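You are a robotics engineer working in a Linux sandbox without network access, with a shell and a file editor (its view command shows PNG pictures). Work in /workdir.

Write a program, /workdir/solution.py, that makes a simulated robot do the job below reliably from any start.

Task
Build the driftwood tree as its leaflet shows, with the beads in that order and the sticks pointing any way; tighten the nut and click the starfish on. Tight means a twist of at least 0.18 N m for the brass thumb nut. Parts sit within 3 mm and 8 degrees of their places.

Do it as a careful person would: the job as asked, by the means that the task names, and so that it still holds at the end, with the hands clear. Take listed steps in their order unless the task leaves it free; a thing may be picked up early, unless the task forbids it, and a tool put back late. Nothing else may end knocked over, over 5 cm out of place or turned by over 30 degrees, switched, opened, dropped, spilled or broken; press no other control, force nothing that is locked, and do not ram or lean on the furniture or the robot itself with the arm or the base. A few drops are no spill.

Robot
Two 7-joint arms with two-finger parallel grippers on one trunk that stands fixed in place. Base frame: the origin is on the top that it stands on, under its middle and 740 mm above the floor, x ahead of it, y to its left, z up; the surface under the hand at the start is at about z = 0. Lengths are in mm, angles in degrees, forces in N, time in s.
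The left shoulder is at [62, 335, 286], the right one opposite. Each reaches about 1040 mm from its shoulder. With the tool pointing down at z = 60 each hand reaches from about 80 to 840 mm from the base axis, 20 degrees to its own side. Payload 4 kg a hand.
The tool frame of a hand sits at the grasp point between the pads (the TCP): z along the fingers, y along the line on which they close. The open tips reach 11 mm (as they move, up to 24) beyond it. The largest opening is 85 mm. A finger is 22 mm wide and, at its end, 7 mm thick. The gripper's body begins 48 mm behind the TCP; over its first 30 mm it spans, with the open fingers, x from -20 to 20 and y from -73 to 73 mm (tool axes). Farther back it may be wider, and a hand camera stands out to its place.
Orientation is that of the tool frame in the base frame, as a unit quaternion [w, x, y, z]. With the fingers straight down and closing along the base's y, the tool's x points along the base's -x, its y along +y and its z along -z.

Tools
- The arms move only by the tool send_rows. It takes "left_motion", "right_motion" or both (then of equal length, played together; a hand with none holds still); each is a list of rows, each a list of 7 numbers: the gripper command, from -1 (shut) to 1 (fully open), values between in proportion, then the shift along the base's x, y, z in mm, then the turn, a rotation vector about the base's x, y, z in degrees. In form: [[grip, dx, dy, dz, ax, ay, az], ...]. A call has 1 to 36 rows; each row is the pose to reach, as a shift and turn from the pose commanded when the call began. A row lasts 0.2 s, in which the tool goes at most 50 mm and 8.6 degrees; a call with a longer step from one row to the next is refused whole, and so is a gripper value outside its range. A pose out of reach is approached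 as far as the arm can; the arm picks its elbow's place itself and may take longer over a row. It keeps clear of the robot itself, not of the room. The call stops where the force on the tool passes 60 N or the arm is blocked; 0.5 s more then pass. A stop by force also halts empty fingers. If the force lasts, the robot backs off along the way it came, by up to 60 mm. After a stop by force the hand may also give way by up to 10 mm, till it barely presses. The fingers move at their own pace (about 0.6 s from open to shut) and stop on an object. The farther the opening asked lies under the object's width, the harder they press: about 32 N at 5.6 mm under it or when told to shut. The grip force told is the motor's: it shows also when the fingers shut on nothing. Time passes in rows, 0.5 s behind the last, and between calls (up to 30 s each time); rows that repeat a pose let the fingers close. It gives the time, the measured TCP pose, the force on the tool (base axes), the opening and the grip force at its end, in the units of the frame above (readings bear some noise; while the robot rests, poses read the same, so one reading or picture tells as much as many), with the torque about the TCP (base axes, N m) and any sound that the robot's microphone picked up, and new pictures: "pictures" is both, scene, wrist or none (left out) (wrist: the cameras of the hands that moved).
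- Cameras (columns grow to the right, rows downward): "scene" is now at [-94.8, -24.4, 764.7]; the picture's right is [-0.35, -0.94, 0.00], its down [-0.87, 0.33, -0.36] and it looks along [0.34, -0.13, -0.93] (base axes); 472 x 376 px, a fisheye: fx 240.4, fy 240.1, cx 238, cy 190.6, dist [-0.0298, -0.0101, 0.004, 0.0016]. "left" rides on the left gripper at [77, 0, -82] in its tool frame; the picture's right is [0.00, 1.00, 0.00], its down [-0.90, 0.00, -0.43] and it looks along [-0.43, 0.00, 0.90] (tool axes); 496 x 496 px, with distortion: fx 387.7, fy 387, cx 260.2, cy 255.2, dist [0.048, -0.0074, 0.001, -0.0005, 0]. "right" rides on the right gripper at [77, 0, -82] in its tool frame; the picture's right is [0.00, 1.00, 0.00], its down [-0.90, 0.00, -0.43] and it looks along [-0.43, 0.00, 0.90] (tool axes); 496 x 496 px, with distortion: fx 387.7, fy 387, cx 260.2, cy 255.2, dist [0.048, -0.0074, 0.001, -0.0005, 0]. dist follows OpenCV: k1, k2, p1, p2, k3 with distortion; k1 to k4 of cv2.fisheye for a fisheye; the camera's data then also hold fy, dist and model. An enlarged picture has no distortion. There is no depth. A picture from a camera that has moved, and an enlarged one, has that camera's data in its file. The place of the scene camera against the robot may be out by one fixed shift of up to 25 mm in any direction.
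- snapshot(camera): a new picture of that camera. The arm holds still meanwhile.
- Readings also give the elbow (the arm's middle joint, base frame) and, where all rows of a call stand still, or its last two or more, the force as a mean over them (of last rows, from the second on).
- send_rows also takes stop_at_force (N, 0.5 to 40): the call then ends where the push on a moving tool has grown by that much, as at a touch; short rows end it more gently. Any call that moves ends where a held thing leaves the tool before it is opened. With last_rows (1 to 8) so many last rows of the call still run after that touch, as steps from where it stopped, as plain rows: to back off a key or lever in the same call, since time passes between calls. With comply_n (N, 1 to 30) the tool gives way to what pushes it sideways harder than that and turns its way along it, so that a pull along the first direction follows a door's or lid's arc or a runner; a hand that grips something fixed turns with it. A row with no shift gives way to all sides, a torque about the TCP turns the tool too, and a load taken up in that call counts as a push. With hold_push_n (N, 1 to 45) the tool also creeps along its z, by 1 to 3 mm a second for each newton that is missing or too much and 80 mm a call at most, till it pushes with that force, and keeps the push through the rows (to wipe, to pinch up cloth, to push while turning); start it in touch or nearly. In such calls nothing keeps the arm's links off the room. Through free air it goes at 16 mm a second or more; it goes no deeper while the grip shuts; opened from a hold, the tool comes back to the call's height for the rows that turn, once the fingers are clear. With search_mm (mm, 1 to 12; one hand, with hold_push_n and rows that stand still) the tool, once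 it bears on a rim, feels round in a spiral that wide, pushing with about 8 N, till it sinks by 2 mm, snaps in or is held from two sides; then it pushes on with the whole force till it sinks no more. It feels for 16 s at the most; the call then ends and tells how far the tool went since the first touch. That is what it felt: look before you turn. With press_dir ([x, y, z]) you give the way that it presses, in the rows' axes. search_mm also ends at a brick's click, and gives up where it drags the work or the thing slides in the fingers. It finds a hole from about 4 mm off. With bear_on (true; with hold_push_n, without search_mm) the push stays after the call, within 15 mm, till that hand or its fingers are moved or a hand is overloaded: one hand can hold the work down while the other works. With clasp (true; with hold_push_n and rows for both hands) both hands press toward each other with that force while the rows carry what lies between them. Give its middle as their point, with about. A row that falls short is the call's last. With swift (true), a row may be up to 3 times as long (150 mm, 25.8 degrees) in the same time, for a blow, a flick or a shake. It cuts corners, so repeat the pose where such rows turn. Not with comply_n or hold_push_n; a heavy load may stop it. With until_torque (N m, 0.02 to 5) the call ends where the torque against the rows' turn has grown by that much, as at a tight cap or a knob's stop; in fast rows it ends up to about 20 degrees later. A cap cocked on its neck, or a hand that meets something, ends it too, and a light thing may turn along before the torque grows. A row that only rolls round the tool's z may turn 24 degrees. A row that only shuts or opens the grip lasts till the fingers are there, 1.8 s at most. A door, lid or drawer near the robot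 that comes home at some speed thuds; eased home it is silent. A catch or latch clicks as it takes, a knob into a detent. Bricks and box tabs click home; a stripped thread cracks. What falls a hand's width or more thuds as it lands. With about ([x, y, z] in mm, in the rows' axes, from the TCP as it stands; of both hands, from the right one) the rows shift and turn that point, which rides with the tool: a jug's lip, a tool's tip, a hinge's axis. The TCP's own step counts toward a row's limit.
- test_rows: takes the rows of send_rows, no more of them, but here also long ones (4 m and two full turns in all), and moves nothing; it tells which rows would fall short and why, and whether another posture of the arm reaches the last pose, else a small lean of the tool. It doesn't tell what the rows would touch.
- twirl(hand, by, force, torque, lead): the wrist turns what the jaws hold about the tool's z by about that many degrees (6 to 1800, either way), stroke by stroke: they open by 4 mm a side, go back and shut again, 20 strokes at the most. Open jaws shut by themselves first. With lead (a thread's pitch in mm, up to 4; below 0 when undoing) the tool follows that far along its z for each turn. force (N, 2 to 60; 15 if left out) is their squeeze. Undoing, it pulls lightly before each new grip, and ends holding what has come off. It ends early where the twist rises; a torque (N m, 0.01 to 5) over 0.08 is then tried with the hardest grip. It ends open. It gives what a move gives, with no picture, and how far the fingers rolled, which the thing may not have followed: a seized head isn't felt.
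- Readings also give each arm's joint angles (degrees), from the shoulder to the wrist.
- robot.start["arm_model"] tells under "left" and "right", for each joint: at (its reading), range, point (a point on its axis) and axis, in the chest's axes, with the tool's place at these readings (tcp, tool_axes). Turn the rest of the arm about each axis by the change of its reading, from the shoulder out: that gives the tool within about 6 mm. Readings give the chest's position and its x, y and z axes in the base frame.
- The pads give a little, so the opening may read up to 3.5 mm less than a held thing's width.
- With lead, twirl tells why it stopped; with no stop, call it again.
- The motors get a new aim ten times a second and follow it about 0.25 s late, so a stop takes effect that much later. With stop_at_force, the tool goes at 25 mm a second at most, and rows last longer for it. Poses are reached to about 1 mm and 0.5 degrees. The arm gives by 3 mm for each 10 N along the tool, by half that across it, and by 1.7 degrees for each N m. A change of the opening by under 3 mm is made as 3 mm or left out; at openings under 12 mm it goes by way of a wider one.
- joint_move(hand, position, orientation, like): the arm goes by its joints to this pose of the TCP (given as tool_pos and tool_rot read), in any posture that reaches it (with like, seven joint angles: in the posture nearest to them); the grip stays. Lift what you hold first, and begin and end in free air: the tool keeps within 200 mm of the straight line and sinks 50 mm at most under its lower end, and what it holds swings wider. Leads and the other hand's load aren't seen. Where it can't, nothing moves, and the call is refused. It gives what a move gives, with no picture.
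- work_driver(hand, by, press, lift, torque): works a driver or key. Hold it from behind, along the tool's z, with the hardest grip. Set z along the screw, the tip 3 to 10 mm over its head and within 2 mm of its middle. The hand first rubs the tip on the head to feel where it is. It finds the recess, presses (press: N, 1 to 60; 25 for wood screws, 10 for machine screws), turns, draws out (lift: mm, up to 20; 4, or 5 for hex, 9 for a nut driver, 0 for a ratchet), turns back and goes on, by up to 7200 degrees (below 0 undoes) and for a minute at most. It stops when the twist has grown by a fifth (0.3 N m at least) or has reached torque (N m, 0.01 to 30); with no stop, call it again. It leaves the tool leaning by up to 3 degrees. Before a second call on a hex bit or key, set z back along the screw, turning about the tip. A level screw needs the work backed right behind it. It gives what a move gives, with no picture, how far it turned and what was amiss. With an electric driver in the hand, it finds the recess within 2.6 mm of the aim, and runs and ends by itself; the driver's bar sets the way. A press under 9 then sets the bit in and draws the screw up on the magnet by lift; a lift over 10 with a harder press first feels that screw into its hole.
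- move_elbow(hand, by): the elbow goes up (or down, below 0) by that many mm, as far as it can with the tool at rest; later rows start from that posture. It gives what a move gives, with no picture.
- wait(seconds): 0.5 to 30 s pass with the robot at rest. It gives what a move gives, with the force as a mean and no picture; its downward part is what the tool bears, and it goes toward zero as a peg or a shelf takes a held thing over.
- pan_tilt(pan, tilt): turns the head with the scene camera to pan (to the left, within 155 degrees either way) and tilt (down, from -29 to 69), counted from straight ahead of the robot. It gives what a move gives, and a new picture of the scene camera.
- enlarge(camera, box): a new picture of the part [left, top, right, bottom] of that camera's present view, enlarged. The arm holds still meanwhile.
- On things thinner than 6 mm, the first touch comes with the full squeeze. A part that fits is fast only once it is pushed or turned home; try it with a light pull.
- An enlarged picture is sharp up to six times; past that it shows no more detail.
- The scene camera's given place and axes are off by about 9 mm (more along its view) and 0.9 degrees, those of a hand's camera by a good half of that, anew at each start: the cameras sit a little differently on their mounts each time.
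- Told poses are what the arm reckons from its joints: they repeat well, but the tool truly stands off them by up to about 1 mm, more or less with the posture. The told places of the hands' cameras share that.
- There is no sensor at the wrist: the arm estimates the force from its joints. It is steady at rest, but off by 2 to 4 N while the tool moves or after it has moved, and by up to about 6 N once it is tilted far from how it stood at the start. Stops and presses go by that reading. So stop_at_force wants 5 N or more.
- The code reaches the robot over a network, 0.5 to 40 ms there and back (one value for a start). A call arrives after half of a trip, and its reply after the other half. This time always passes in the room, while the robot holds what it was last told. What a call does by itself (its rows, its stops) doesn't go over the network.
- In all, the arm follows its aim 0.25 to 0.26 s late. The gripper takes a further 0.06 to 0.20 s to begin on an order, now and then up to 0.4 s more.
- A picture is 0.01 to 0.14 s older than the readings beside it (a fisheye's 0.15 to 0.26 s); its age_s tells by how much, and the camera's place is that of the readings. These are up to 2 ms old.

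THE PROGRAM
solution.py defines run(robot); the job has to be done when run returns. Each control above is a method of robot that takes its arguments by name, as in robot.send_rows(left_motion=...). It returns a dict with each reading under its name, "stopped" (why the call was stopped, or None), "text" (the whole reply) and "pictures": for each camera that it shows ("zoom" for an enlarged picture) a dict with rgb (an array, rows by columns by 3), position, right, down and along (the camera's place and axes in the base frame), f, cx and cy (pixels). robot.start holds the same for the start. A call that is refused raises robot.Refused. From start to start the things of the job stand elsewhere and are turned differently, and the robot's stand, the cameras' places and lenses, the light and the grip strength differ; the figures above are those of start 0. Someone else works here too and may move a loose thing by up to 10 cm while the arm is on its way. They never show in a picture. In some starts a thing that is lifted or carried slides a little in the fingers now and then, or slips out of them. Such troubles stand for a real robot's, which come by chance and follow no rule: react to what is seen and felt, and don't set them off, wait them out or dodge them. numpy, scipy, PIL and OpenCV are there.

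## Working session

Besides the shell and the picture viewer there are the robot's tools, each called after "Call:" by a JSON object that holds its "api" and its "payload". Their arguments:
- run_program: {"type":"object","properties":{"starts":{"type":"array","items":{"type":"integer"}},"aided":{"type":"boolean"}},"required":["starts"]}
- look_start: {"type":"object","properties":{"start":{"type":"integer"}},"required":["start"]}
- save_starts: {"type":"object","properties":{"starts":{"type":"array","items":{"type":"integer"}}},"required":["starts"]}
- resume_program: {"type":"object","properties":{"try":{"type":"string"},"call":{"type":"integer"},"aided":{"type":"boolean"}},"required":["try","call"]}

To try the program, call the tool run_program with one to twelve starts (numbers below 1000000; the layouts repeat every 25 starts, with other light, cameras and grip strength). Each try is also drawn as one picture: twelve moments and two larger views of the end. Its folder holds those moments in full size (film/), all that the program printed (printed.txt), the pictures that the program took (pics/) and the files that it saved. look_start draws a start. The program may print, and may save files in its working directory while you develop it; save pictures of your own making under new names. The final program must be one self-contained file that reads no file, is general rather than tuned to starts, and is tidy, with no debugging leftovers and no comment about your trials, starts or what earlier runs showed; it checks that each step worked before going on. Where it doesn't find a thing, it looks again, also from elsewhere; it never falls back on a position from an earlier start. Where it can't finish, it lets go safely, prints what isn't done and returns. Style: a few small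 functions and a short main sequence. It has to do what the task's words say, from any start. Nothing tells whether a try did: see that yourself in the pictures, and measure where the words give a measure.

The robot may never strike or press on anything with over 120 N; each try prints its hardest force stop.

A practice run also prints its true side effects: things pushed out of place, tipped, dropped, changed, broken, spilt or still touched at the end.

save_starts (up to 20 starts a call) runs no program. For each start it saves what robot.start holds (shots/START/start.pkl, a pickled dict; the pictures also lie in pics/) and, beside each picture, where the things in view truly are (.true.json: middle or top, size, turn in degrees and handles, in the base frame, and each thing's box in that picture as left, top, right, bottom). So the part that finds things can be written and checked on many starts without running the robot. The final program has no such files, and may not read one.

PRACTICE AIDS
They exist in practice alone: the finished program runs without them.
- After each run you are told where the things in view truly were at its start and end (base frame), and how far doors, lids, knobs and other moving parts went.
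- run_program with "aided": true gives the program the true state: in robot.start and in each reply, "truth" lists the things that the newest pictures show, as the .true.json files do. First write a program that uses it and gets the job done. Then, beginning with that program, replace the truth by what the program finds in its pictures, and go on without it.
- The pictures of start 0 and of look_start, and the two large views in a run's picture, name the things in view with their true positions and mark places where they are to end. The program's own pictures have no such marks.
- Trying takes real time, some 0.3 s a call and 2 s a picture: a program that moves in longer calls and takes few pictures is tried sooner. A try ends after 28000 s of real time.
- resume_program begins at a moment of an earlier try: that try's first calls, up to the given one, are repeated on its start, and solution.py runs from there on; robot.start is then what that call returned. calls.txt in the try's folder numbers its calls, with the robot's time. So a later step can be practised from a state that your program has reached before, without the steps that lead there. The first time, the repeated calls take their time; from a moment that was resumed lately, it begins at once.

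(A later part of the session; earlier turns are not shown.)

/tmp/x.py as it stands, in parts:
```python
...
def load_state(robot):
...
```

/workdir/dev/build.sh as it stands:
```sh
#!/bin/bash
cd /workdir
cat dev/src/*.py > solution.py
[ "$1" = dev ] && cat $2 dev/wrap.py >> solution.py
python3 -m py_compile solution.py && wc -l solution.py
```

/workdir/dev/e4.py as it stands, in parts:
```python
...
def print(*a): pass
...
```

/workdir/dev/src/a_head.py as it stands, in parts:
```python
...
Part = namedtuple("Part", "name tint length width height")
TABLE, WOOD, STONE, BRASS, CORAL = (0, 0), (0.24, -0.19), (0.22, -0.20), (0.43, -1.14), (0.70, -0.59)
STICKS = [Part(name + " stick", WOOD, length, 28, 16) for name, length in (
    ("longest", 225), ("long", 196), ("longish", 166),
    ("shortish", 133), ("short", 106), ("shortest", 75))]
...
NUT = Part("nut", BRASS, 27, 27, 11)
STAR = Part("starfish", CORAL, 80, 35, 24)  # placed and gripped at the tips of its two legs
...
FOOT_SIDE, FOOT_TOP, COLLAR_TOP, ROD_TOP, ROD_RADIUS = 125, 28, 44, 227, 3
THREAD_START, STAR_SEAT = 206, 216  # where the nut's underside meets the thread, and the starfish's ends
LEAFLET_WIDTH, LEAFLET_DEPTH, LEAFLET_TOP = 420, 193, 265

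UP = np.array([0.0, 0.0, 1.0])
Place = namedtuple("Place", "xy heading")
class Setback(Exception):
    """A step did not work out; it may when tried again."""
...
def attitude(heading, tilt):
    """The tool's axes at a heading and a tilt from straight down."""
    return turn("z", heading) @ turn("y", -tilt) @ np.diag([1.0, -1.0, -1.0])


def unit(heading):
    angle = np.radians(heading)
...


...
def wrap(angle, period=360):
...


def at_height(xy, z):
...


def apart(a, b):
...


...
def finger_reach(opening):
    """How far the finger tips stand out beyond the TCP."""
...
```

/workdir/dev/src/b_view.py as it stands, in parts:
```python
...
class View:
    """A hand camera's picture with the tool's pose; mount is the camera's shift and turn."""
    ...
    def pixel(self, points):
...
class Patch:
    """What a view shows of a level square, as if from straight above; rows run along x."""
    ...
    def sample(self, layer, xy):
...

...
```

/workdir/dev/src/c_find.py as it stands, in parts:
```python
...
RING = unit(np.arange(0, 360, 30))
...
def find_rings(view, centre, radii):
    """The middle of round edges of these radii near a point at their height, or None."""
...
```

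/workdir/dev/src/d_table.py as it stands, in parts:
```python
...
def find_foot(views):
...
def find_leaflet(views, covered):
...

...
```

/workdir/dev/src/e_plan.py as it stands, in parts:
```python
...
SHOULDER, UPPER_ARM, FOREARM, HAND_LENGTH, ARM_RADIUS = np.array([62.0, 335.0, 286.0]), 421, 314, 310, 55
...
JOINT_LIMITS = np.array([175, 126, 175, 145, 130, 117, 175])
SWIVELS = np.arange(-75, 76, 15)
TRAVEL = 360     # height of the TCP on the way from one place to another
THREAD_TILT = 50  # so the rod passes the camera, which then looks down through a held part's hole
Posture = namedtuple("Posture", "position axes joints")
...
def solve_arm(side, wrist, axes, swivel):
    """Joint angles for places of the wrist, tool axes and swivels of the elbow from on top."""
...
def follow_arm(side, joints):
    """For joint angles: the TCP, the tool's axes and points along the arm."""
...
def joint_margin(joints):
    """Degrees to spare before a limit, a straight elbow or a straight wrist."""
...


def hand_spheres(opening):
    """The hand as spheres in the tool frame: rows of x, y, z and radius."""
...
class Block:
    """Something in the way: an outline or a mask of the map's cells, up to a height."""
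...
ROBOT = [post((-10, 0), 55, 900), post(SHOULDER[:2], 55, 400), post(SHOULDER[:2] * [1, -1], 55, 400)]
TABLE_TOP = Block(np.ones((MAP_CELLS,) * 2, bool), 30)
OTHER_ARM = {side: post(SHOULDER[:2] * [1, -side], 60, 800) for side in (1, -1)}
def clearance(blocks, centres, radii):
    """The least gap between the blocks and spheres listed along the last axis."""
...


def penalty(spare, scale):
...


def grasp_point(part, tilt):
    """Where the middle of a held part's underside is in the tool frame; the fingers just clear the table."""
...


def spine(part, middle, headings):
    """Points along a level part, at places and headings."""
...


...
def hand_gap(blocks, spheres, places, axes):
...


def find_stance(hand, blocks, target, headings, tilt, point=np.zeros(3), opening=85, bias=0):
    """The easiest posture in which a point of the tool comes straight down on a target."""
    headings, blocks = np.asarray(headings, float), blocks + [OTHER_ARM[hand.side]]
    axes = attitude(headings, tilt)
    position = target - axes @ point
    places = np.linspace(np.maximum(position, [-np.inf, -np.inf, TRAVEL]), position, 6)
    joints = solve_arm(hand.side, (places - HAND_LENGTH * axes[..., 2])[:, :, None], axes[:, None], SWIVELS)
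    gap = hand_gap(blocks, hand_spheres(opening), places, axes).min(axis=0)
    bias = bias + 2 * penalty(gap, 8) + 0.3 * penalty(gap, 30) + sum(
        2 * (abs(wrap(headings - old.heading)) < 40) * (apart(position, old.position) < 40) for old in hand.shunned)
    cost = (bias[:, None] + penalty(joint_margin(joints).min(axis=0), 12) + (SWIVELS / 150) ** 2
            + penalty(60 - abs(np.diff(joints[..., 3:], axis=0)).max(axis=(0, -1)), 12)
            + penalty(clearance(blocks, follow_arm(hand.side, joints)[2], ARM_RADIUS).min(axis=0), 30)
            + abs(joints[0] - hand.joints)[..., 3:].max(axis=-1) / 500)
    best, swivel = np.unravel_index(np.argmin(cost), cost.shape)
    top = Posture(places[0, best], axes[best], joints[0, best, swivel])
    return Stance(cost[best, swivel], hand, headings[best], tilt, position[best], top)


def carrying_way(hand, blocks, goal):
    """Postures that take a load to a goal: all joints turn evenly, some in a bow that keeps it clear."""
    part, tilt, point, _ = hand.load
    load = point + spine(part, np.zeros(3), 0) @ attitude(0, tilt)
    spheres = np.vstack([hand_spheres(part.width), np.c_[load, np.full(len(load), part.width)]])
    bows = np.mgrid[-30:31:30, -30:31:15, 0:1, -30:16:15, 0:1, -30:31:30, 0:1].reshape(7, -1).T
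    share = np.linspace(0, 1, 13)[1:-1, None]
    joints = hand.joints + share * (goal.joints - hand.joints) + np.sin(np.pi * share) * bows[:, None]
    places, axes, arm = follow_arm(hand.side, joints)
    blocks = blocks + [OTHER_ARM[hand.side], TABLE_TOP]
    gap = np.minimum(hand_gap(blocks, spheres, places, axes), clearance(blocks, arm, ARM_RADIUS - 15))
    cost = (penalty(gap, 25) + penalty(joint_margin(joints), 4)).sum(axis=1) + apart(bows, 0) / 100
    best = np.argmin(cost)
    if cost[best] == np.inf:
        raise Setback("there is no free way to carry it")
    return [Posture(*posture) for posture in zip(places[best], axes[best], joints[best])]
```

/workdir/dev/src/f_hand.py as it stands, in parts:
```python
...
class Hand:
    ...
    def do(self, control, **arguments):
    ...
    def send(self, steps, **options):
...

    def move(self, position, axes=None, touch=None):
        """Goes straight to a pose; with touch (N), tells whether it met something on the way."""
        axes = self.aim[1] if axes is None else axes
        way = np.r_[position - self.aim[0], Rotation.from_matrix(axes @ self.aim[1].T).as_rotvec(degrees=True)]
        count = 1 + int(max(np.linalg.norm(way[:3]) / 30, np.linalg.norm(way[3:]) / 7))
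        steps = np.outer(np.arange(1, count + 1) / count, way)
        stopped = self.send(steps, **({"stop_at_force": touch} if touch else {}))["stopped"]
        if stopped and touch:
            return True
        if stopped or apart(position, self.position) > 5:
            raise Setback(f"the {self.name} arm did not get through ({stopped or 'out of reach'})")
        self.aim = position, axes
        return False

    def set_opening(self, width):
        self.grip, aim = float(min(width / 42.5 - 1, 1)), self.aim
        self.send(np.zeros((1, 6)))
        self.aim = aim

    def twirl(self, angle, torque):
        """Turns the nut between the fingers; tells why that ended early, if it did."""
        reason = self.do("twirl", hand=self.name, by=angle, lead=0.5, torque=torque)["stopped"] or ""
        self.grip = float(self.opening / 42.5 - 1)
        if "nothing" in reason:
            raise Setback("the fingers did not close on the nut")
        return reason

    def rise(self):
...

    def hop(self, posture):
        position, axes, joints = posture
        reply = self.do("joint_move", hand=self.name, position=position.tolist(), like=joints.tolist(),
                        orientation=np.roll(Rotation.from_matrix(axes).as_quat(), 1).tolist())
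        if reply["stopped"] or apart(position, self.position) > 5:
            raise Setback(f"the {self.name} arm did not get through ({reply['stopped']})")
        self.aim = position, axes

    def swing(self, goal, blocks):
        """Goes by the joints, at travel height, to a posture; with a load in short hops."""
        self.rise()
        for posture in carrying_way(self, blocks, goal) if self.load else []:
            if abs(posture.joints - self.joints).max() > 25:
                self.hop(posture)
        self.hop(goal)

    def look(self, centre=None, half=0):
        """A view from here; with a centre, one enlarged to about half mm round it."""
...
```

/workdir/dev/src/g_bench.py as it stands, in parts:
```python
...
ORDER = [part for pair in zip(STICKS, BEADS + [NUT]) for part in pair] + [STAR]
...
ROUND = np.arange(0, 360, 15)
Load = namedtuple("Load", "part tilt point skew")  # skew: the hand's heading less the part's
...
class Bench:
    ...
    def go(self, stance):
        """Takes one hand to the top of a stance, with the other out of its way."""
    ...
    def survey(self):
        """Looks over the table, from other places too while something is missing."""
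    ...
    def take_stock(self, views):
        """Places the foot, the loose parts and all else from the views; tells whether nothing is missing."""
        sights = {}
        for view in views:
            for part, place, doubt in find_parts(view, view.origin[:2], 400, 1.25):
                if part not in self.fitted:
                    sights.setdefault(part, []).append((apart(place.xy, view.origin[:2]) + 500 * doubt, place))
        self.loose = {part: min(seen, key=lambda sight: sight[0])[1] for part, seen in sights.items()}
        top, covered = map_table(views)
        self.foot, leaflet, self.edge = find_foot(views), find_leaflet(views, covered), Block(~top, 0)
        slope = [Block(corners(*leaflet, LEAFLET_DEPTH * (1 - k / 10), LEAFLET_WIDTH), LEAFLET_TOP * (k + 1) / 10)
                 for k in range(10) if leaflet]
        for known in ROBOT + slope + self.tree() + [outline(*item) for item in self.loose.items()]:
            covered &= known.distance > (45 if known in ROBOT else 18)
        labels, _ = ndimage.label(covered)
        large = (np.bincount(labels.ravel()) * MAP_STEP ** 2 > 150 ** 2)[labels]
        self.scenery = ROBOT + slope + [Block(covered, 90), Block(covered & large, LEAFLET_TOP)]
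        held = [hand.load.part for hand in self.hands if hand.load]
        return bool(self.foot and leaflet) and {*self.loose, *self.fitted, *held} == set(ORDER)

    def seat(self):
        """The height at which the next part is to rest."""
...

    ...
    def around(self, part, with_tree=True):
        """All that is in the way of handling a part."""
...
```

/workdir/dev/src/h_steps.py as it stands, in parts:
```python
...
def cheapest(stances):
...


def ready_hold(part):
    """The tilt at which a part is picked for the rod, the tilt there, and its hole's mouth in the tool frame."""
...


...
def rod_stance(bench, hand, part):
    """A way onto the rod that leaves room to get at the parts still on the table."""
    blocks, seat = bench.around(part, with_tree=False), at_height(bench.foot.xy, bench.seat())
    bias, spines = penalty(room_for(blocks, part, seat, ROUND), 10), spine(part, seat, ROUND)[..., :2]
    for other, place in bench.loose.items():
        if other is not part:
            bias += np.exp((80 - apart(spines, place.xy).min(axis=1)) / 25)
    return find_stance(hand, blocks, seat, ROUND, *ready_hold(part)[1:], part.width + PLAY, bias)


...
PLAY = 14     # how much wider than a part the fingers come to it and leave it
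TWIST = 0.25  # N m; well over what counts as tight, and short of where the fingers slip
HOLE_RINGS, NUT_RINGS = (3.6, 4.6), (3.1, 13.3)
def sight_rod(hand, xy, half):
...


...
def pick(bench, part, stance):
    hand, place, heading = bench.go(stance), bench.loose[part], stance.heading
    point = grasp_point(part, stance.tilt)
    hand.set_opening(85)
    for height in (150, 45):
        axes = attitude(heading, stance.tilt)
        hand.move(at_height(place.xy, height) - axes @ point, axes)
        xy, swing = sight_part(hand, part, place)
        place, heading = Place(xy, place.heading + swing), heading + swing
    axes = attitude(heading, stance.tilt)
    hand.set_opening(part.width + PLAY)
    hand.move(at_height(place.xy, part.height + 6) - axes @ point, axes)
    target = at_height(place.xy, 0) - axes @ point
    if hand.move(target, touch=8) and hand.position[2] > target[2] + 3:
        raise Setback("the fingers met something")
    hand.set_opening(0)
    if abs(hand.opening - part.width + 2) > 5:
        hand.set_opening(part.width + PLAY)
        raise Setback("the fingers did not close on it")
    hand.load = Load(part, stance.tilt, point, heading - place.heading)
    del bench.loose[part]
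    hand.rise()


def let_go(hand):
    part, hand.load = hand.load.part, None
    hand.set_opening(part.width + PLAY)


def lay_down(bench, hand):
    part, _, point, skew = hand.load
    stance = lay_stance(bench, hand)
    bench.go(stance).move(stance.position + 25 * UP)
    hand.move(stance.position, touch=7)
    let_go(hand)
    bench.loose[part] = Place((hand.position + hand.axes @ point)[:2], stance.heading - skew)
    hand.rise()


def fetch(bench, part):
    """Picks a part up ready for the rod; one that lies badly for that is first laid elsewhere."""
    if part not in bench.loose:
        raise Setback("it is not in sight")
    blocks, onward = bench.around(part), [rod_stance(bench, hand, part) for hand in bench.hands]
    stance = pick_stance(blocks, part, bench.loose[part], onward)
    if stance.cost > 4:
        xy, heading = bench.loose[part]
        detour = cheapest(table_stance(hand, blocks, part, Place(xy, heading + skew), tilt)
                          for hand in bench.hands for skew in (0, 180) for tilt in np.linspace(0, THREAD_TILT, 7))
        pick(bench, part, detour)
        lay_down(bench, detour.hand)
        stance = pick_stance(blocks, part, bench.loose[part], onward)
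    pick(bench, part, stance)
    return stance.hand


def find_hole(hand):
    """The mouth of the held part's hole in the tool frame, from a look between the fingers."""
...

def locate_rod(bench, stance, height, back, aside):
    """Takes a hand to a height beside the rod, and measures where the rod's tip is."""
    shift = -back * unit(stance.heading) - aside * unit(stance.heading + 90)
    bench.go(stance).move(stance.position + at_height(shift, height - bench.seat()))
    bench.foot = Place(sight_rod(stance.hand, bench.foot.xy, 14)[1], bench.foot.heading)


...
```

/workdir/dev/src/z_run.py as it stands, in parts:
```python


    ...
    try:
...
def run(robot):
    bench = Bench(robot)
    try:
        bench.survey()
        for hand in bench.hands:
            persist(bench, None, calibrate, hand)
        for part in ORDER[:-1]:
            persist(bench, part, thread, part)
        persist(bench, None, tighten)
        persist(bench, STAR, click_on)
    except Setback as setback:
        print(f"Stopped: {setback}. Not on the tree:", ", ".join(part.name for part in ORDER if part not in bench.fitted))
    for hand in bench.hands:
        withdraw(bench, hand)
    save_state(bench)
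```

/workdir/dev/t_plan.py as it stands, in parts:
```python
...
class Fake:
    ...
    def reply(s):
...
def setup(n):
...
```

```bash
cd /workdir && cp -r dev/src dev/src_029 && python3 - <<'P'
import re
def sub(f,a,b):
    s=open(f).read(); assert s.count(a)==1,(f,a,s.count(a)); open(f,'w').write(s.replace(a,b))
F='dev/src/f_hand.py'
s=open(F).read()
i,j=s.index('    def move(self'),s.index('    def set_opening')
s=s[:i]+'''    def line_to(self, position, axes):
        way = np.r_[position - self.aim[0], Rotation.from_matrix(axes @ self.aim[1].T).as_rotvec(degrees=True)]
        count = 1 + int(max(np.linalg.norm(way[:3]) / 30, np.linalg.norm(way[3:]) / 7))
        return np.outer(np.arange(1, count + 1) / count, way)

    def arrive(self, reply, position, axes):
        if reply["stopped"] or apart(position, self.position) > 5:
            raise Setback(f"the {self.name} arm did not get through ({reply['stopped'] or 'out of reach'})")
        self.aim = position, axes

    def move(self, position, axes=None):
        """Goes straight to a pose through free air."""
        axes = self.aim[1] if axes is None else axes
        self.arrive(self.send(self.line_to(position, axes)), position, axes)

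    def lower(self, position, force):
        """Goes down to a place, unless a force stops it twice; tells how far above the place it ends."""
        axes = self.aim[1]
        for _ in range(2):
            if not self.send(self.line_to(position, axes), stop_at_force=force)["stopped"]:
                self.aim = position, axes
                break
        return self.position[2] - position[2]

'''+s[j:]
i,j=s.index('    def hop(self'),s.index('    def swing')
s=s[:i]+'''    def hop(self, posture):
        position, axes, joints = posture
        quaternion = np.roll(Rotation.from_matrix(axes).as_quat(), 1)
        self.arrive(self.do("joint_move", hand=self.name, position=position.tolist(),
                            orientation=quaternion.tolist(), like=joints.tolist()), position, axes)

'''+s[j:]
s=s.replace('''    def twirl(self''','''    def let_go(self, play):
        self.load = None
        self.set_opening(self.opening + 2 + play)

    def twirl(self''')
open(F,'w').write(s)

H='dev/src/h_steps.py'
sub(H,'''    target = at_height(place.xy, 0) - axes @ point
    if hand.move(target, touch=8) and hand.position[2] > target[2] + 3:
        raise Setback("the fingers met something")
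    hand.set_opening(0)
    if abs(hand.opening - part.width + 2) > 5:
        hand.set_opening(part.width + PLAY)
        raise''','''    if hand.lower(at_height(place.xy, 0) - axes @ point, 8) > 3:
        raise Setback("the fingers met something")
    hand.set_opening(0)
    if abs(hand.opening - part.width + 2) > 5:
        raise''')
sub(H,'''def let_go(hand):
    part, hand.load = hand.load.part, None
    hand.set_opening(part.width + PLAY)


''','')
sub(H,'''    hand.move(stance.position, touch=7)
    let_go(hand)
''','''    hand.lower(stance.position, 7)
    hand.let_go(PLAY)
''')
s=open(H).read()
i=s.index('def locate_rod')
s=s[:i]+'''def locate_rod(bench, stance):
    """Takes a hand beside the rod, and measures where the rod's tip is."""
    ahead, aside = unit(stance.heading), unit(stance.heading + 90)
    from_side = stance.tilt < 0
    shift = at_height(-30 * ahead, 45) if from_side else at_height(-36 * ahead - 26 * aside, 15)
    bench.go(stance).move(stance.position + shift + (ROD_TOP - bench.seat()) * UP)
    tip = sight_rod(stance.hand, bench.foot.xy, 14)[1]
    if from_side:  # such a view tells the bearing well, but not the distance
        tip = bench.foot.xy + aside * (aside @ (tip - bench.foot.xy))
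    bench.foot = Place(tip, bench.foot.heading)


def start_on_rod(bench, hand, mouth):
    """Feeds a held part's hole over the rod's tip; gives the TCP's place for the mouth at height 0."""
    bottom = at_height(bench.foot.xy, 0) - hand.aim[1] @ mouth
    for height in (20, 5):
        hand.move(bottom + (ROD_TOP + height) * UP)
    if hand.lower(bottom + (ROD_TOP - 7) * UP, 9) > 3:
        hand.send(np.zeros((1, 6)), hold_push_n=8, search_mm=4, press_dir=[0, 0, -1])
        bottom = at_height(hand.position, bottom[2])
    if hand.position[2] - bottom[2] > ROD_TOP - 4:
        raise Setback("its hole missed the rod")
    return bottom


def thread(bench, part):
    """Takes a part down the rod as far as it slides."""
    hand = fetch(bench, part)
    stance = rod_stance(bench, hand, part)
    locate_rod(bench, stance)
    bottom = start_on_rod(bench, hand, ready_hold(part)[2] if part is STAR else find_hole(hand))
    rest = {NUT: THREAD_START, STAR: STAR_REST}.get(part, bench.seat())
    if hand.position[2] - bottom[2] > rest + 3:
        hand.lower(bottom + (rest + 0.5) * UP, 12)
    hand.let_go(2 * PLAY)
    hand.move(hand.aim[0] - (part.height + 10) * hand.axes[:, 2])
    hand.rise()
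    if not tops_the_tree(bench, hand, part):
        raise Setback("it is not seen on the tree")
    bench.fitted[part] = stance.heading


def tops_the_tree(bench, hand, part):
    """Whether a hand above the tree sees the part, rather than the one before it, round the rod."""
    top = at_height(bench.foot.xy, STAR_TOP - 23 if part is STAR else bench.seat() + part.height - 1)
    patch = Patch(hand.look(top, 40), top, 12, 0.5)
    tints = patch.sample(patch.tint, top[:2] + np.vstack([radius * RING for radius in range(5, 11)]))
    beneath = [COLLAR, *(other.tint for other in bench.fitted)][-1]
    nearest = np.argmin([apart(tints, tint) for tint in (TABLE, part.tint, beneath, BRASS)], axis=0)
    dbg("   top share", part.name, float(100 * np.mean(nearest == 1)))
    return np.mean(nearest == 1) > 0.4


def come_over(bench, height, opening):
    """Brings the handier hand, pointing down, high over the rod to work at a height there."""
    target = at_height(bench.foot.xy, height)
    hand = bench.go(cheapest(find_stance(hand, bench.scenery, target, ROUND, 0) for hand in bench.hands))
    hand.set_opening(opening)
    return hand


def tighten(bench):
    """Runs the nut down its thread and tightens it."""
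    top, height = at_height(bench.foot.xy, bench.seat() + 3), THREAD_START + finger_reach(NUT.width)
    hand = come_over(bench, height, NUT.width + PLAY)
    hand.move(at_height(top[:2] - 50 * unit(bench.stance.heading), height + 60))
    xy = find_rings(hand.look(top, 28), top, NUT_RINGS[1:])
    if xy is None:
        raise Setback("the nut is not in sight on the rod")
    dbg("   nut off", xy - bench.foot.xy)
    bench.foot = Place(xy, bench.foot.heading)
    hand.move(at_height(xy, height + 30))
    for _ in range(8):
        if hand.lower(at_height(xy, height), 9) > 3:
            raise Setback("the fingers met something")
        if "torque asked for" in hand.twirl(720, TWIST):
            break
    else:
        raise Setback("the nut does not come tight")
    hand.twirl(60, TWIST + 0.05)
    hand.rise()


def click_on(bench):
    """Presses the starfish home with the shut fingers, a little harder each time, till it clicks."""
    top = at_height(bench.foot.xy, STAR_TOP + finger_reach(0))
    hand = come_over(bench, top[2], 0)
    hand.move(top + 12 * UP)
    for force in (18, 26, 34):
        hand.lower(top - 20 * UP, force)
        if any("snap" in listener.heard for listener in bench.hands):
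            return hand.rise()
    raise Setback("the starfish does not click")


def recover(bench, part):
    """Gets the hands clear and empty, and finds everything anew."""
    for hand in bench.hands:
        if not hand.load:
            hand.let_go(PLAY)
        hand.rise()
    bench.survey()
    for hand in bench.hands:
        if hand.load:
            lay_down(bench, hand)
    if part and part not in bench.loose and tops_the_tree(bench, come_over(bench, STAR_TOP, 85), part):
        bench.fitted[part] = bench.stance.heading


def persist(bench, part, step, *arguments):
    """Does a step, and after a setback looks round and tries again another way."""
    for hand in bench.hands:
        hand.shunned.clear()
    for attempt in range(6):
        try:
            if attempt:
                recover(bench, part)
            return None if part in bench.fitted else step(bench, *arguments)
        except Setback as setback:
            trouble = setback
            if bench.stance:
                bench.stance.hand.shunned.append(bench.stance)
    raise trouble
'''
open(H,'w').write(s)
A='dev/src/a_head.py'
sub(A,'''TABLE, WOOD, STONE, BRASS, CORAL = (0, 0), (0.24, -0.19), (0.22, -0.20), (0.43, -1.14), (0.70, -0.59)
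''','''TABLE, WOOD, STONE, COLLAR = (0, 0), (0.24, -0.19), (0.22, -0.20), (0.30, -0.25)
BRASS, CORAL = (0.43, -1.14), (0.70, -0.59)
''')
sub(A,'''THREAD_START, STAR_SEAT = 206, 216  # where the nut's underside meets the thread, and the starfish's ends
''','''THREAD_START, STAR_REST, STAR_TOP = 206, 217.5, 274  # where the nut and the starfish come to rest by themselves
''')
sub('dev/src/g_bench.py','''        self.foot, leaflet, self.edge = find_foot(views), find_leaflet(views, covered), Block(~top, 0)
''','''        foot, leaflet, self.edge = find_foot(views), find_leaflet(views, covered), Block(~top, 0)
        if not (foot and self.foot and apart(foot.xy, self.foot.xy) < 8):
            self.foot = foot
''')
sub('dev/src/z_run.py','''        persist(bench, STAR, click_on)
''','''        persist(bench, STAR, thread, STAR)
        persist(bench, None, click_on)
''')
P
cat > dev/t_top.py <<'P'
import sys,glob,pickle
exec(''.join(open(f).read() for f in sorted(glob.glob('/workdir/dev/src/[a-y]_*.py'))))
def dbg(*a): pass
for r in sys.argv[1:]:
    L=pickle.load(open(f'/workdir/runs/{r}/log.pkl','rb')); out=[]
    for e in L:
        if not e['tag'].startswith('tops_the_tree'): continue
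        top=e['args'][0]; v=View(e['picture'],e['pose'],e['opening'],e['tint'],e['mount'])
        k=int(np.argmin(abs(COLLAR_TOP+np.cumsum([p.height for p in ORDER])-1-top[2])))
        def share(k,dz=0):
            part=ORDER[k]; t=top+dz*UP; patch=Patch(v,t,12,.5)
            tints = patch.sample(patch.tint, top[:2] + np.vstack([radius * RING for radius in range(5, 11)]))
            beneath = [COLLAR, *(o.tint for o in ORDER[:k])][-1]
            nearest = np.argmin([apart(tints, tint) for tint in (TABLE, part.tint, beneath, BRASS)], axis=0)
            return np.mean(nearest==1)
        out.append('%d:%d/%d'%(k,100*share(k),100*share(k+1,ORDER[k+1].height)))
    print(r,' '.join(out))
P
python3 dev/t_top.py 029_start201 029_start203 029_start207 029_start212 015_start0
```

```text
029_start201 0:79/0 1:80/23 2:93/0 3:77/15 4:84/0 5:83/11 6:86/0 7:81/5 8:83/0 9:83/15 10:93/2 11:97/1
029_start203 0:76/0 1:80/27 2:100/0 3:83/11 4:93/2 5:86/12 6:84/1 7:80/18 8:86/0 9:86/16 10:93/2 11:100/1
029_start207 0:81/0 1:75/27 2:100/0 3:56/23 3:43/37 3:73/16 4:97/0 5:91/13 6:86/0 7:83/11 8:83/0 9:72/4 10:91/4 11:98/2
029_start212 0:83/0 1:83/15 2:100/0 3:81/13 4:97/0 5:83/2 6:91/1 7:86/2 8:83/0 9:83/1 10:90/2 11:100/2
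015_start0 0:79/0 1:81/20 2:100/0 3:77/16 4:97/1 5:83/11 6:90/1 7:86/6 8:86/0 9:83/5 10:91/4
```

```bash
cd /workdir && grep -n "tops_the_tree\|top tint\|SETBACK" runs/029_start207/dev.txt | head -20 | cut -c1-150; cat > /tmp/v.py <<'P'
import sys,glob,pickle
exec(''.join(open(f).read() for f in sorted(glob.glob('/workdir/dev/src/[a-y]_*.py'))))
L=[e for e in pickle.load(open('/workdir/runs/029_start207/log.pkl','rb')) if e['tag'].startswith('tops_the_tree')]
ims=[]
for e in L[1:7]:
    top=e['args'][0]; v=View(e['picture'],e['pose'],e['opening'],e['tint'],e['mount'])
    im=e['picture']['rgb'].copy()
    for p in v.pixel(top+np.c_[10*RING,np.zeros(12)]): cv2.circle(im,tuple(int(x) for x in p),2,(255,0,0),-1)
    ims.append(cv2.resize(im,(330,330))); print(e['n'],e['hand'],top.round(1),e['mount'].round(1),e['tag'])
cv2.imwrite('/workdir/dev/m.png',np.vstack([np.hstack(ims[:3]),np.hstack(ims[3:])])[...,::-1])
P
python3 /tmp/v.py
```

```text
84:   top tint longest stick [-0.002 -0.015]
109:   top tint green bead [0.128 0.02 ]
134:   top tint long stick [-0.002  0.008]
157:   top tint blue bead [ 0.39  -0.296]
158:   SETBACK it is not seen on the tree
230:   top tint blue bead [ 0.476 -0.507]
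231:   SETBACK it is not in sight
302:   top tint blue bead [-0.011  0.032]
329:   top tint longish stick [-0.021  0.019]
352:   top tint white bead [-0.006  0.009]
394:   top tint shortish stick [-0.006 -0.001]
417:   top tint brown bead [ 0.021 -0.08 ]
427:   SETBACK the fingers met something
479:   SETBACK it slipped out of the fingers
528:   top tint short stick [ 0.014 -0.004]
552:   top tint teal bead [-0.016 -0.008]
582:   SETBACK it slipped out of the fingers
635:   top tint shortest stick [-0.012  0.013]
646:   SETBACK it slipped out of the fingers
694:   top tint nut [ 0.026 -0.118]
117 right [339.6 -13.   71. ] [-5.7 -4.  -6.7  0.2  0.6  0.2] tops_the_tree<thread<persist
143 right [339.6 -13.3  87. ] [-5.7 -4.  -6.7  0.2  0.6  0.2] tops_the_tree<thread<persist
167 right [339.4 -12.9  99. ] [-5.7 -4.  -6.7  0.2  0.6  0.2] tops_the_tree<thread<persist
238 left [338.6 -16.2  99. ] [-6.8  4.9 -0.7  0.  -0.2 -0.1] tops_the_tree<recover<persist
308 left [338.5 -16.   99. ] [-6.8  4.9 -0.7  0.  -0.2 -0.1] tops_the_tree<recover<persist
336 left [337.2 -13.4 115. ] [-6.8  4.9 -0.7  0.  -0.2 -0.1] tops_the_tree<thread<persist
```

View /workdir/dev/m.png

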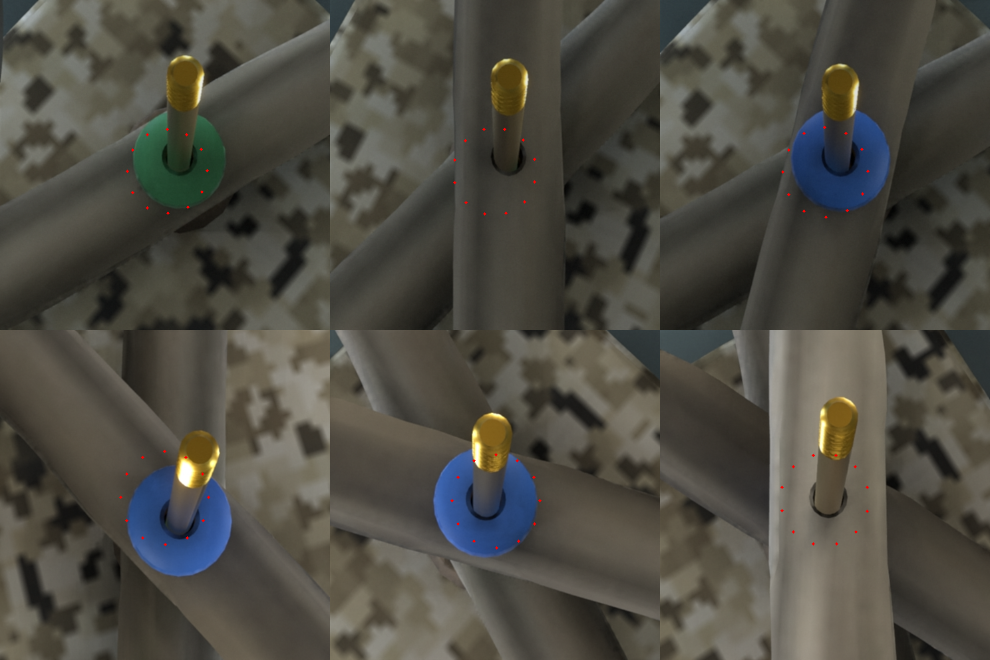

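```bash
cd /workdir && python3 - <<'P'
def sub(f,a,b):
    s=open(f).read(); assert s.count(a)==1,(f,a,s.count(a)); open(f,'w').write(s.replace(a,b))
sub('dev/src/h_steps.py',"return np.mean(nearest == 1) > 0.4","return np.mean(nearest == 1) > (0.55 if part in STICKS else 0.25)")
P
nproc; seq 0 24 | xargs -P 4 -I{} python3 dev/t_plan.py {} > /tmp/plan.txt; sort -n /tmp/plan.txt
```

```text
2
0 l r r r r16:1/r16:1/r50:1/r50:0 r l l r r l r r0:0/r0:1/r50:1/r-47:0 10s 205
1 l r r r l r l l r25:1/r25:1/l50:1/l50:0 ? l r r0:0/r0:1/r50:1/r-47:0 8s 194
2 l8:0/l8:2/l50:2/l50:1 l r r l25:1/l25:1/l50:1/l50:1 r l0:0/l0:1/r50:1/r50:1 r l r r8:0/r8:1/r50:0/r50:0 r l 13s 233
3 l l r r r l r0:0/r0:1/r50:1/r50:1 r r0:0/r0:1/r50:1/r50:0 l r0:2/r0:1/l50:1/l50:0 l r0:1/r0:1/r50:1/r-47:0 14s 224
4 l0:0/l0:5/l50:5/l50:4 l l8:1/l8:4/l50:4/l50:3 r r8:1/r8:3/r50:2/r50:2 l0:1/l0:1/r50:1/r50:1 r r l l l16:1/l16:1/l50:1/l50:0 l l 20s 244
5 l r r0:1/r0:3/r50:2/r50:2 l50:2/l50:1**there is no ** r r r r r l r33:1/r33:1/l50:1/l50:1 l l8:0/l8:1/r50:1/r-47:0 11s 204
6 l l r l50:1/l50:1**there is no ** r0:1/r0:2/r50:1/r50:1 l r r r l r r l0:1/l0:1/l50:1/l-47:0 9s 190
7 l r r r l l l8:1/l8:2/r50:1/r50:1 r r16:0/r16:1/r50:1/r50:0 r l r l16:0/l16:1/l50:1/l-47:0 11s 219
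8 r l r r r0:0/r0:1/r50:1/r50:1 l r41:2/r41:1/r50:1/r50:0 l l l l r r0:0/r0:1/r50:1/r-47:0 12s 226
9 l0:0/l0:5/r50:5/r50:5 r l16:0/l16:4/r50:4/r50:3 r l50:1/l50:4/r50:3/r50:3 r r r l0:0/l0:2/r50:2/r50:1 l r41:3/r41:1/r50:1/r50:1 r l25:0/l25:1/r50:1/r-47:0 15s 267
10 r8:0/r8:7/l50:7/l50:6 r r33:0/r33:5/l50:5/l50:5 r l8:1/l8:4/l50:4/l50:3 r ? r r r r r r25:1/r25:1/r50:1/r-47:0 12s 222
11 r r r r r r r0:1/r0:1/r50:1/r50:0 r l l r0:0/r0:1/l50:0/l50:0 r r 9s 187
12 l33:0/l33:4/r50:4/r50:3 r r8:0/r8:3/r50:3/r50:3 r l8:0/l8:3/r50:3/r50:3 r r8:0/r8:3/r50:3/r50:2 r r r l r r0:0/r0:1/l50:1/l-47:1 14s 256
13 r0:1/r0:2/r50:2/r50:2 l l l l l r r l l l8:3/l8:1/l50:0/l50:0 l l 9s 192
14 r r r r l l r0:0/r0:1/r50:1/r50:1 r l l r l l0:inf**no arm finds** 8s 172
15 r l l0:1/l0:2/r50:2/r50:1 l r0:1/r0:2/r50:1/r50:1 r r8:1/r8:1/r50:1/r50:1 l l r r r r25:1/r25:1/r50:1/r-47:0 13s 222
16 r r r16:1/r16:2/r50:2/r50:1 l l l r0:0/r0:2/r50:1/r50:1 r l l l r l 10s 197
17 l l r r l8:0/l8:1/r50:1/r50:0 ? r ? l r r41:1/r41:1/r50:0/r50:0 r r0:1/r0:2/l50:1/l-47:0 10s 183
18 r l l l r r r r l r l l l 6s 160
19 r r r r l r r r l r l l r 6s 170
20 l r r r l16:1/l16:2/r50:1/r50:0 r r0:0/r0:1/r50:0/r50:0 r l l r l r0:0/r0:1/r50:1/r-47:0 11s 206
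21 l r l16:0/l16:2/l50:1/l50:1 r r25:0/r25:2/l50:1/l50:1 r r r l0:0/l0:1/r50:1/r50:0 r r r r 11s 213
22 l41:1/l41:5/l50:5/l50:5 r l16:0/l16:4/r50:4/r50:3 r r16:1/r16:2/l50:2/l50:2 r l0:1/l0:2/l50:1/l50:1 r r33:0/r33:1/r50:1/r50:0 r l r r16:1/r16:1/l50:1/l-47:0 14s 266
23 l l l l l l r25:0/r25:1/r50:1/r50:0 r r r l16:1/l16:1/r50:0/r50:0 l l16:0/l16:1/l50:1/l-47:1 11s 218
24 l r l0:1/l0:3/l50:2/l50:1 l r8:1/r8:2/r50:1/r50:1 l l0:0/l0:1/r50:1/r50:1 r l l l l r 6s 223
```

```bash
cd /workdir && cat > /tmp/p.py <<'P'
import sys; sys.argv=['x']
src=open('/workdir/dev/t_plan.py').read().split("if __name__")[0]; exec(src)
np.set_printoptions(precision=0,suppress=True,linewidth=200)
for n in (5,6):
    R,b=setup(n)
    for p in ORDER[:4]:
        R.width=p.width-2
        h=fetch(b,p); st=rod_stance(b,h,p)
        if p is ORDER[3]: break
        b.go(st); h.load=None; b.fitted[p]=st.heading
    print(n,h.name,h.position,h.joints,'->',st.top.position,st.top.joints,st.heading)
    goal=st.top; share=np.linspace(0,1,13)[:,None]; joints=h.joints+share*(goal.joints-h.joints)
    places,axes,arm=follow_arm(h.side,joints)
    part,tilt,point,_=h.load
    load = point + spine(part, np.zeros(3), 0) @ attitude(0, tilt)
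    spheres = np.vstack([hand_spheres(part.width), np.c_[load, np.full(len(load), part.width)]])
    print(places.T)
    for k,bl in enumerate(ROBOT+[OTHER_ARM[h.side],TABLE_TOP]):
        print(k,hand_gap([bl],spheres,places,axes),clearance([bl],arm,40))
    print(joint_margin(joints))
R,b=setup(14); print(b.loose[STAR], b.foot)
P
python3 /tmp/p.py
```

```text
5 left [136. -91. 360.] [-35. -58. -86.  78. -11.  87. -75.] -> [349. -43. 360.] [  0.  24. -33.  92. -40.  72. 103.] 240.0
[[136. 137. 143. 154. 169. 188. 211. 236. 262. 287. 311. 332. 349.]
 [-91. -85. -77. -69. -60. -51. -44. -39. -36. -35. -36. -39. -43.]
 [360. 393. 423. 447. 466. 479. 485. 484. 475. 458. 433. 400. 360.]]
0 [ 17.  -4. -34. -49. -46.  16.  80. 134. 162. 190. 220. 248. 269.] [ 45.  13. -25. -40. -24.  27.  83. 139. 188. 230. 266. 272. 282.]
1 [324. 316. 313. 312. 306. 300. 293. 291. 300. 310. 322. 331. 343.] [139. 127. 117. 111. 108. 107. 110. 115. 119. 119. 116. 110. 107.]
2 [129. 140. 163. 192. 217. 233. 248. 263. 278. 290. 301. 311. 316.] [259. 305. 352. 402. 441. 474. 506. 532. 549. 558. 559. 566. 574.]
3 [108. 123. 142. 164. 180. 196. 216. 236. 260. 284. 296. 307. 312.] [217. 235. 257. 288. 316. 342. 377. 413. 442. 468. 487. 515. 539.]
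4 [281. 313. 342. 366. 385. 398. 404. 403. 394. 377. 353. 321. 281.] [359. 386. 410. 432. 450. 465. 477. 485. 489. 489. 486. 478. 467.]
[30. 31. 33. 34. 35. 36. 37. 39. 40. 41. 42. 44. 45.]
6 left [  96. -158.  360.] [-30. -50. -99.  78.  -2.  74. -75.] -> [ 333. -105.  360.] [  6.  37. -47.  76. -24.  77.  94.] 225.0
[[  96.   96.  104.  118.  138.  163.  191.  221.  250.  278.  302.  320.  333.]
 [-158. -150. -139. -127. -115. -105.  -96.  -91.  -88.  -89.  -93.  -98. -105.]
 [ 360.  404.  442.  474.  497.  512.  518.  514.  501.  478.  447.  407.  360.]]
0 [ 40.  15. -23. -49. -49.  -4.  66. 126. 162. 196. 225. 253. 274.] [ 65.  32.  -5. -29. -18.  25.  82. 140. 196. 250. 279. 291. 301.]
1 [373. 366. 364. 355. 345. 344. 342. 339. 348. 363. 371. 382. 394.] [126. 114. 110. 107. 108. 112. 118. 120. 117. 111. 107. 108. 112.]
2 [ 68.  90. 124. 147. 166. 187. 203. 223. 237. 245. 254. 259. 265.] [302. 341. 381. 426. 460. 483. 511. 528. 535. 534. 540. 539. 534.]
3 [ 62.  77.  92. 104. 120. 136. 160. 183. 209. 232. 249. 253. 259.] [259. 269. 279. 303. 322. 335. 365. 393. 414. 434. 465. 487. 503.]
4 [281. 324. 362. 393. 416. 431. 436. 433. 420. 397. 366. 327. 281.] [390. 416. 438. 456. 471. 482. 488. 490. 487. 480. 469. 454. 434.]
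[43. 43. 42. 42. 42. 42. 42. 41. 41. 41. 41. 40. 40.]
Place(xy=array([111., -18.]), heading=185.0) Place(xy=array([296.,   4.]), heading=105.0)
```

```bash
cd /workdir && python3 - <<'P'
f='dev/src/e_plan.py'
s=open(f).read()
i=s.index('    bows = np.mgrid')
s=s[:i]+'''    share, blocks = np.linspace(0, 1, 15)[1:-1, None], blocks + [OTHER_ARM[hand.side], TABLE_TOP]
    for bows in (20 * BOWS, 45 * BOWS, 80 * BOWS):
        joints = hand.joints + share * (goal.joints - hand.joints) + np.sin(np.pi * share) * bows[:, None]
        places, axes, arm = follow_arm(hand.side, joints)
        gap = np.minimum(hand_gap(blocks, spheres, places, axes), clearance(blocks, arm, ARM_RADIUS - 15))
        cost = (penalty(gap, 25) + penalty(joint_margin(joints), 4)).sum(axis=1) + apart(bows, 0) / 100
        if cost.min() < np.inf:
            best = np.argmin(cost)
            return [Posture(*posture) for posture in zip(places[best], axes[best], joints[best])]
    raise Setback("there is no free way to carry it")
'''
s=s.replace('''SWIVELS = np.arange(-75, 76, 15)
''','''SWIVELS = np.arange(-75, 76, 15)
BOWS = np.random.default_rng(0).normal(size=(300, 7)) * np.outer(np.linspace(0, 1, 300), [1, 1, 1, 1, 0, 1, 0])
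''')
open(f,'w').write(s)
P
python3 dev/t_plan.py 5 6
cat > /tmp/p.py <<'P'
import sys; sys.argv=['x']
src=open('/workdir/dev/t_plan.py').read().split("if __name__")[0]; exec(src)
np.set_printoptions(precision=0,suppress=True,linewidth=200)
R,b=setup(14); pl=b.loose[STAR]
for p in ORDER[:-1]:
    R.width=p.width-2
    h=fetch(b,p); st=rod_stance(b,h,p); b.go(st); h.load=None; b.fitted[p]=st.heading
blocks=b.around(STAR)
for hand in b.hands:
  for skew in (0,180):
    for tilt in (-25,-12,0,12,25):
        axes=attitude(pl.heading+skew,tilt); pos=at_height(pl.xy,0)-axes@grasp_point(STAR,tilt)
        places=np.linspace(at_height(pos,360),pos,6)
        joints=solve_arm(hand.side,(places-310*axes[:,2])[:,None],axes,SWIVELS)
        gaps=[hand_gap([k],hand_spheres(49),places,axes).min() for k in blocks]
        print(hand.name,skew,tilt,'gap',np.argmin(gaps),round(min(gaps)),'jm',joint_margin(joints).min(0),'arm',clearance(blocks+[OTHER_ARM[hand.side]],follow_arm(hand.side,joints)[2],55).min(0))
P
python3 /tmp/p.py
```

```text
5 l r r0:1/r0:3/r50:2/r50:2 l r r r r r l r33:1/r33:1/l50:1/l50:1 l l8:0/l8:1/r50:1/r-47:0 5s 214
6 l l r l r0:1/r0:2/r50:1/r50:1 l r r r l r r l0:1/l0:1/l50:1/l-47:0 4s 200
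left 0 -25 gap 0 -49 jm [-11.  -1.   8.  17.  24.  24.  16.  15.  22.  24.  24.] arm [-55. -55. -55. -55. -55. -55. -55. -55. -51. -45. -42.]
left 0 -12 gap 0 -42 jm [ 0.  9. 17. 22. 22. 14. 11. 17. 22. 22. 19.] arm [ 10.   7.  -1. -16. -34. -55. -55. -55. -55. -55. -55.]
left 0 0 gap 0 -24 jm [10. 18. 21. 21. 16. 11. 16. 21. 17. 11.  7.] arm [ 70.  64.  53.  43.  26.   6. -34. -55. -55. -55. -55.]
left 0 12 gap 0 -18 jm [18. 23. 23. 20. 14. 16. 23. 13.  5.  1. -2.] arm [ 73.  93.  92.  92.  80.  63.  -6. -55. -55. -55. -55.]
left 0 25 gap 21 -2 jm [ 26.  27.  27.  21.  21.  27.  12.   3.  -3.  -3. -12.] arm [ 49.  66.  80.  92.  93.  92.  36. -34. -55. -55. -55.]
left 180 -25 gap 21 -24 jm [ 26.  27.  26.  19.  20.  27.  22.  15.   7.  -2. -12.] arm [ 41.  57.  71.  83.  92.  92.  37. -34. -55. -55. -55.]
left 180 -12 gap 21 -21 jm [18. 23. 23. 19. 13. 16. 23. 23. 16.  8. -1.] arm [ 69.  89.  92.  92.  80.  62.  -6. -55. -55. -55. -55.]
left 180 0 gap 21 -2 jm [10. 17. 21. 21. 16. 11. 16. 21. 21. 18. 10.] arm [ 70.  64.  53.  43.  26.   6. -34. -55. -55. -55. -55.]
left 180 12 gap 0 -42 jm [ 0.  5.  9. 16. 22. 15. 12. 18. 22. 22. 19.] arm [ 10.   7.  -1. -16. -34. -55. -55. -55. -55. -55. -55.]
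left 180 25 gap 0 -49 jm [-11.  -4.  -1.   5.  13.  24.  18.  17.  23.  24.  24.] arm [-55. -55. -55. -55. -55. -55. -55. -55. -49. -45. -42.]
right 0 -25 gap 0 -49 jm [13. 13. 13.  4.  6. 13. 13. 13. 11.  1. -9.] arm [ -8. -16. -27. -40. -55. -55. -55. -55. -55. -52. -45.]
right 0 -12 gap 0 -42 jm [ 1.  5. 12. 12.  3.  7. 13. 13. 13. 11.  2.] arm [-55. -55. -55. -55. -55. -39. -23.  -9.   6.  17.  25.]
right 0 0 gap 0 -24 jm [-4. -4. -0.  9. 12.  6. 12. 15. 15. 15. 11.] arm [-55. -55. -55. -51. -21.  16.  34.  52.  70.  76.  81.]
right 0 12 gap 0 -18 jm [-3. -4. -2. -0. 12. 15. 13. 19. 19. 19. 17.] arm [-55. -55. -55. -55.  -0.  70.  86.  91.  92.  97.  82.]
right 0 25 gap 21 -2 jm [-12.  -3.  -4.  -4.   5.  20.  23.  24.  25.  25.  22.] arm [-55. -55. -55. -30.  40.  92.  92.  92.  86.  72.  56.]
right 180 -25 gap 21 -24 jm [-12.  -3.   5.  12.  19.  24.  22.  22.  25.  25.  22.] arm [-55. -55. -55. -30.  41.  92.  91.  88.  77.  64.  49.]
right 180 -12 gap 21 -21 jm [-1.  8. 15. 19. 19. 15. 12. 19. 19. 19. 17.] arm [-55. -55. -55. -55.  -2.  68.  86.  92.  92.  95.  77.]
right 180 0 gap 21 -2 jm [11. 15. 15. 15. 12.  6. 12. 15. 15. 15. 11.] arm [-55. -55. -55. -51. -21.  16.  34.  52.  70.  76.  81.]
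right 180 12 gap 0 -42 jm [13. 13. 13. 12.  4.  8. 13. 13. 10.  7.  2.] arm [-55. -55. -55. -55. -55. -39. -23.  -7.   6.  17.  25.]
right 180 25 gap 0 -49 jm [14. 14. 14.  5.  7. 14.  6.  0. -4. -4. -9.] arm [ -7. -16. -26. -38. -52. -55. -55. -55. -55. -52. -45.]
```

```bash
cd /workdir && python3 - <<'P'
def sub(f,a,b):
    s=open(f).read(); assert s.count(a)==1,(f,a,s.count(a)); open(f,'w').write(s.replace(a,b))
sub('dev/src/e_plan.py','''    bias = bias + 2 * penalty(gap, 8) + 0.3 * penalty(gap, 30) + sum(
        2 * (abs(wrap(headings - old.heading)) < 40) * (apart(position, old.position) < 40) for old in hand.shunned)
''','''    bias = bias + np.minimum(2 * penalty(gap, 8) + 0.3 * penalty(gap, 30), 10 + 10 * penalty(gap + 8, 4)) + sum(
        2 * (abs(wrap(headings - old.heading)) < 40) * (apart(position, old.position) < 40) for old in hand.shunned)
''')
sub('dev/src/h_steps.py','np.exp((80 - apart','np.exp((90 - apart')
sub('dev/src/h_steps.py','if stance.cost > 4:','if not stance.cost < cheapest(onward).cost + 3:')
P
seq 0 24 | xargs -P 2 -I{} python3 dev/t_plan.py {} > /tmp/plan.txt; sort -n /tmp/plan.txt | grep -E '\*|:[0-9][0-9]' ; sort -n /tmp/plan.txt | awk '{printf "%s ",$NF}'
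```

```text
14 r r r r l l r0:0/r0:1/r50:1/r50:1 r l l r l l25:13/l25:1/r50:1/r-47:0 4s 212
221 196 233 229 226 214 203 238 232 221 166 225 223 195 212 217 200 178 163 172 207 212 239 222 228 
```

```bash
cd /workdir && cat > dev/x_star6.py <<'P'
def tr(robot): return [(x['centre'],x['yaw'],x['tilt']) for x in robot.snapshot(camera='right')['truth'] if 'starf' in x['name'] or 'foot' in x['name']]
def run(robot):
    bench=load_state(robot); hand=bench.hands[1]; hand.grip=-1.; part=STAR
    bench.hands[0].parked=True
    hand.load=Load(STAR,50,grasp_point(STAR,50),0); hand.aim=hand.position,attitude(315,-47)
    bottom = start_on_rod(bench, hand, ready_hold(part)[2])
    rest = STAR_REST
    if hand.position[2] - bottom[2] > rest + 3:
        hand.lower(bottom + (rest + 0.5) * UP, 12)
    hand.let_go(2 * PLAY); print(tr(robot))
    hand.move(hand.aim[0] - (part.height + 10) * hand.axes[:, 2])
    hand.rise(); print(tr(robot))
    print(tops_the_tree(bench, hand, part)); bench.fitted[STAR]=315
    click_on(bench); print(tr(robot))
    del bench.fitted[STAR]
    print(tops_the_tree(bench, come_over(bench, STAR_TOP, 85), part))
P
dev/x.sh dev/x_star6.py 027_start0
```

```text
1128 solution.py
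```

Call:
{"api": "resume_program", "payload": {"try": "027_start0", "call": 515, "aided": true}}

```text
start 0: the program ran to its end; ended at 1016 s after 21 calls; force stops 0; side effects: none; picture: runs/030_start0/film.png
truly, at the start (base frame, mm): stone foot middle [306.0, -57.0, 114.0], turned -87.0 degrees; longest driftwood stick middle [452.0, 123.0, 8.0], turned -81.0 degrees; green sea glass bead middle [451.0, -472.0, 6.0], turned -167.0 degrees; long driftwood stick middle [175.0, -268.0, 8.0], turned 85.0 degrees; longish driftwood stick middle [190.0, 49.0, 8.0], turned -97.0 degrees; white sea glass bead middle [436.0, -225.0, 6.0], turned 9.0 degrees; shortish driftwood stick middle [352.0, -302.0, 8.0], turned 152.0 degrees; short driftwood stick middle [350.0, 241.0, 8.0], turned -74.0 degrees; shortest driftwood stick middle [152.0, 192.0, 8.0], turned 46.0 degrees; brass thumb nut middle [465.0, -66.0, 6.0], turned 88.0 degrees; starfish topper middle [521.0, -385.0, 8.0], turned -97.0 degrees; driftwood tree leaflet middle [637.0, -60.0, 133.0], turned -89.0 degrees
truly, at the end (base frame, mm): stone foot middle [306.0, -57.0, 114.0], turned -87.0 degrees; longest driftwood stick middle [306.0, -56.0, 52.0], turned -120.0 degrees; long driftwood stick middle [306.0, -56.0, 80.0], turned -75.0 degrees; longish driftwood stick middle [306.0, -55.0, 108.0], turned 60.0 degrees; shortish driftwood stick middle [305.0, -56.0, 136.0], turned 60.0 degrees; short driftwood stick middle [306.0, -58.0, 164.0], turned -59.0 degrees; teal sea glass bead middle [306.0, -56.0, 178.0], turned -49.0 degrees; shortest driftwood stick middle [307.0, -55.0, 192.0], turned 60.0 degrees; brass thumb nut middle [306.0, -57.0, 205.0],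 turned 74.0 degrees; starfish topper middle [306.0, -57.0, 247.0], turned 51.0 degrees; driftwood tree leaflet middle [637.0, -60.0, 133.0], turned -89.0 degrees; keeper cottage middle [270.0, 535.0, 19.0], turned -90.0 degrees
[([306.0, -57.0, 114.0], -87.0, 0), ([306.0, -57.0, 248.0], 51.0, 0)]
[([306.0, -57.0, 114.0], -87.0, 0), ([306.0, -57.0, 248.0], 51.0, 0)]
True
[([306.0, -57.0, 114.0], -87.0, 0), ([306.0, -57.0, 247.0], 51.0, 0)]
True
```

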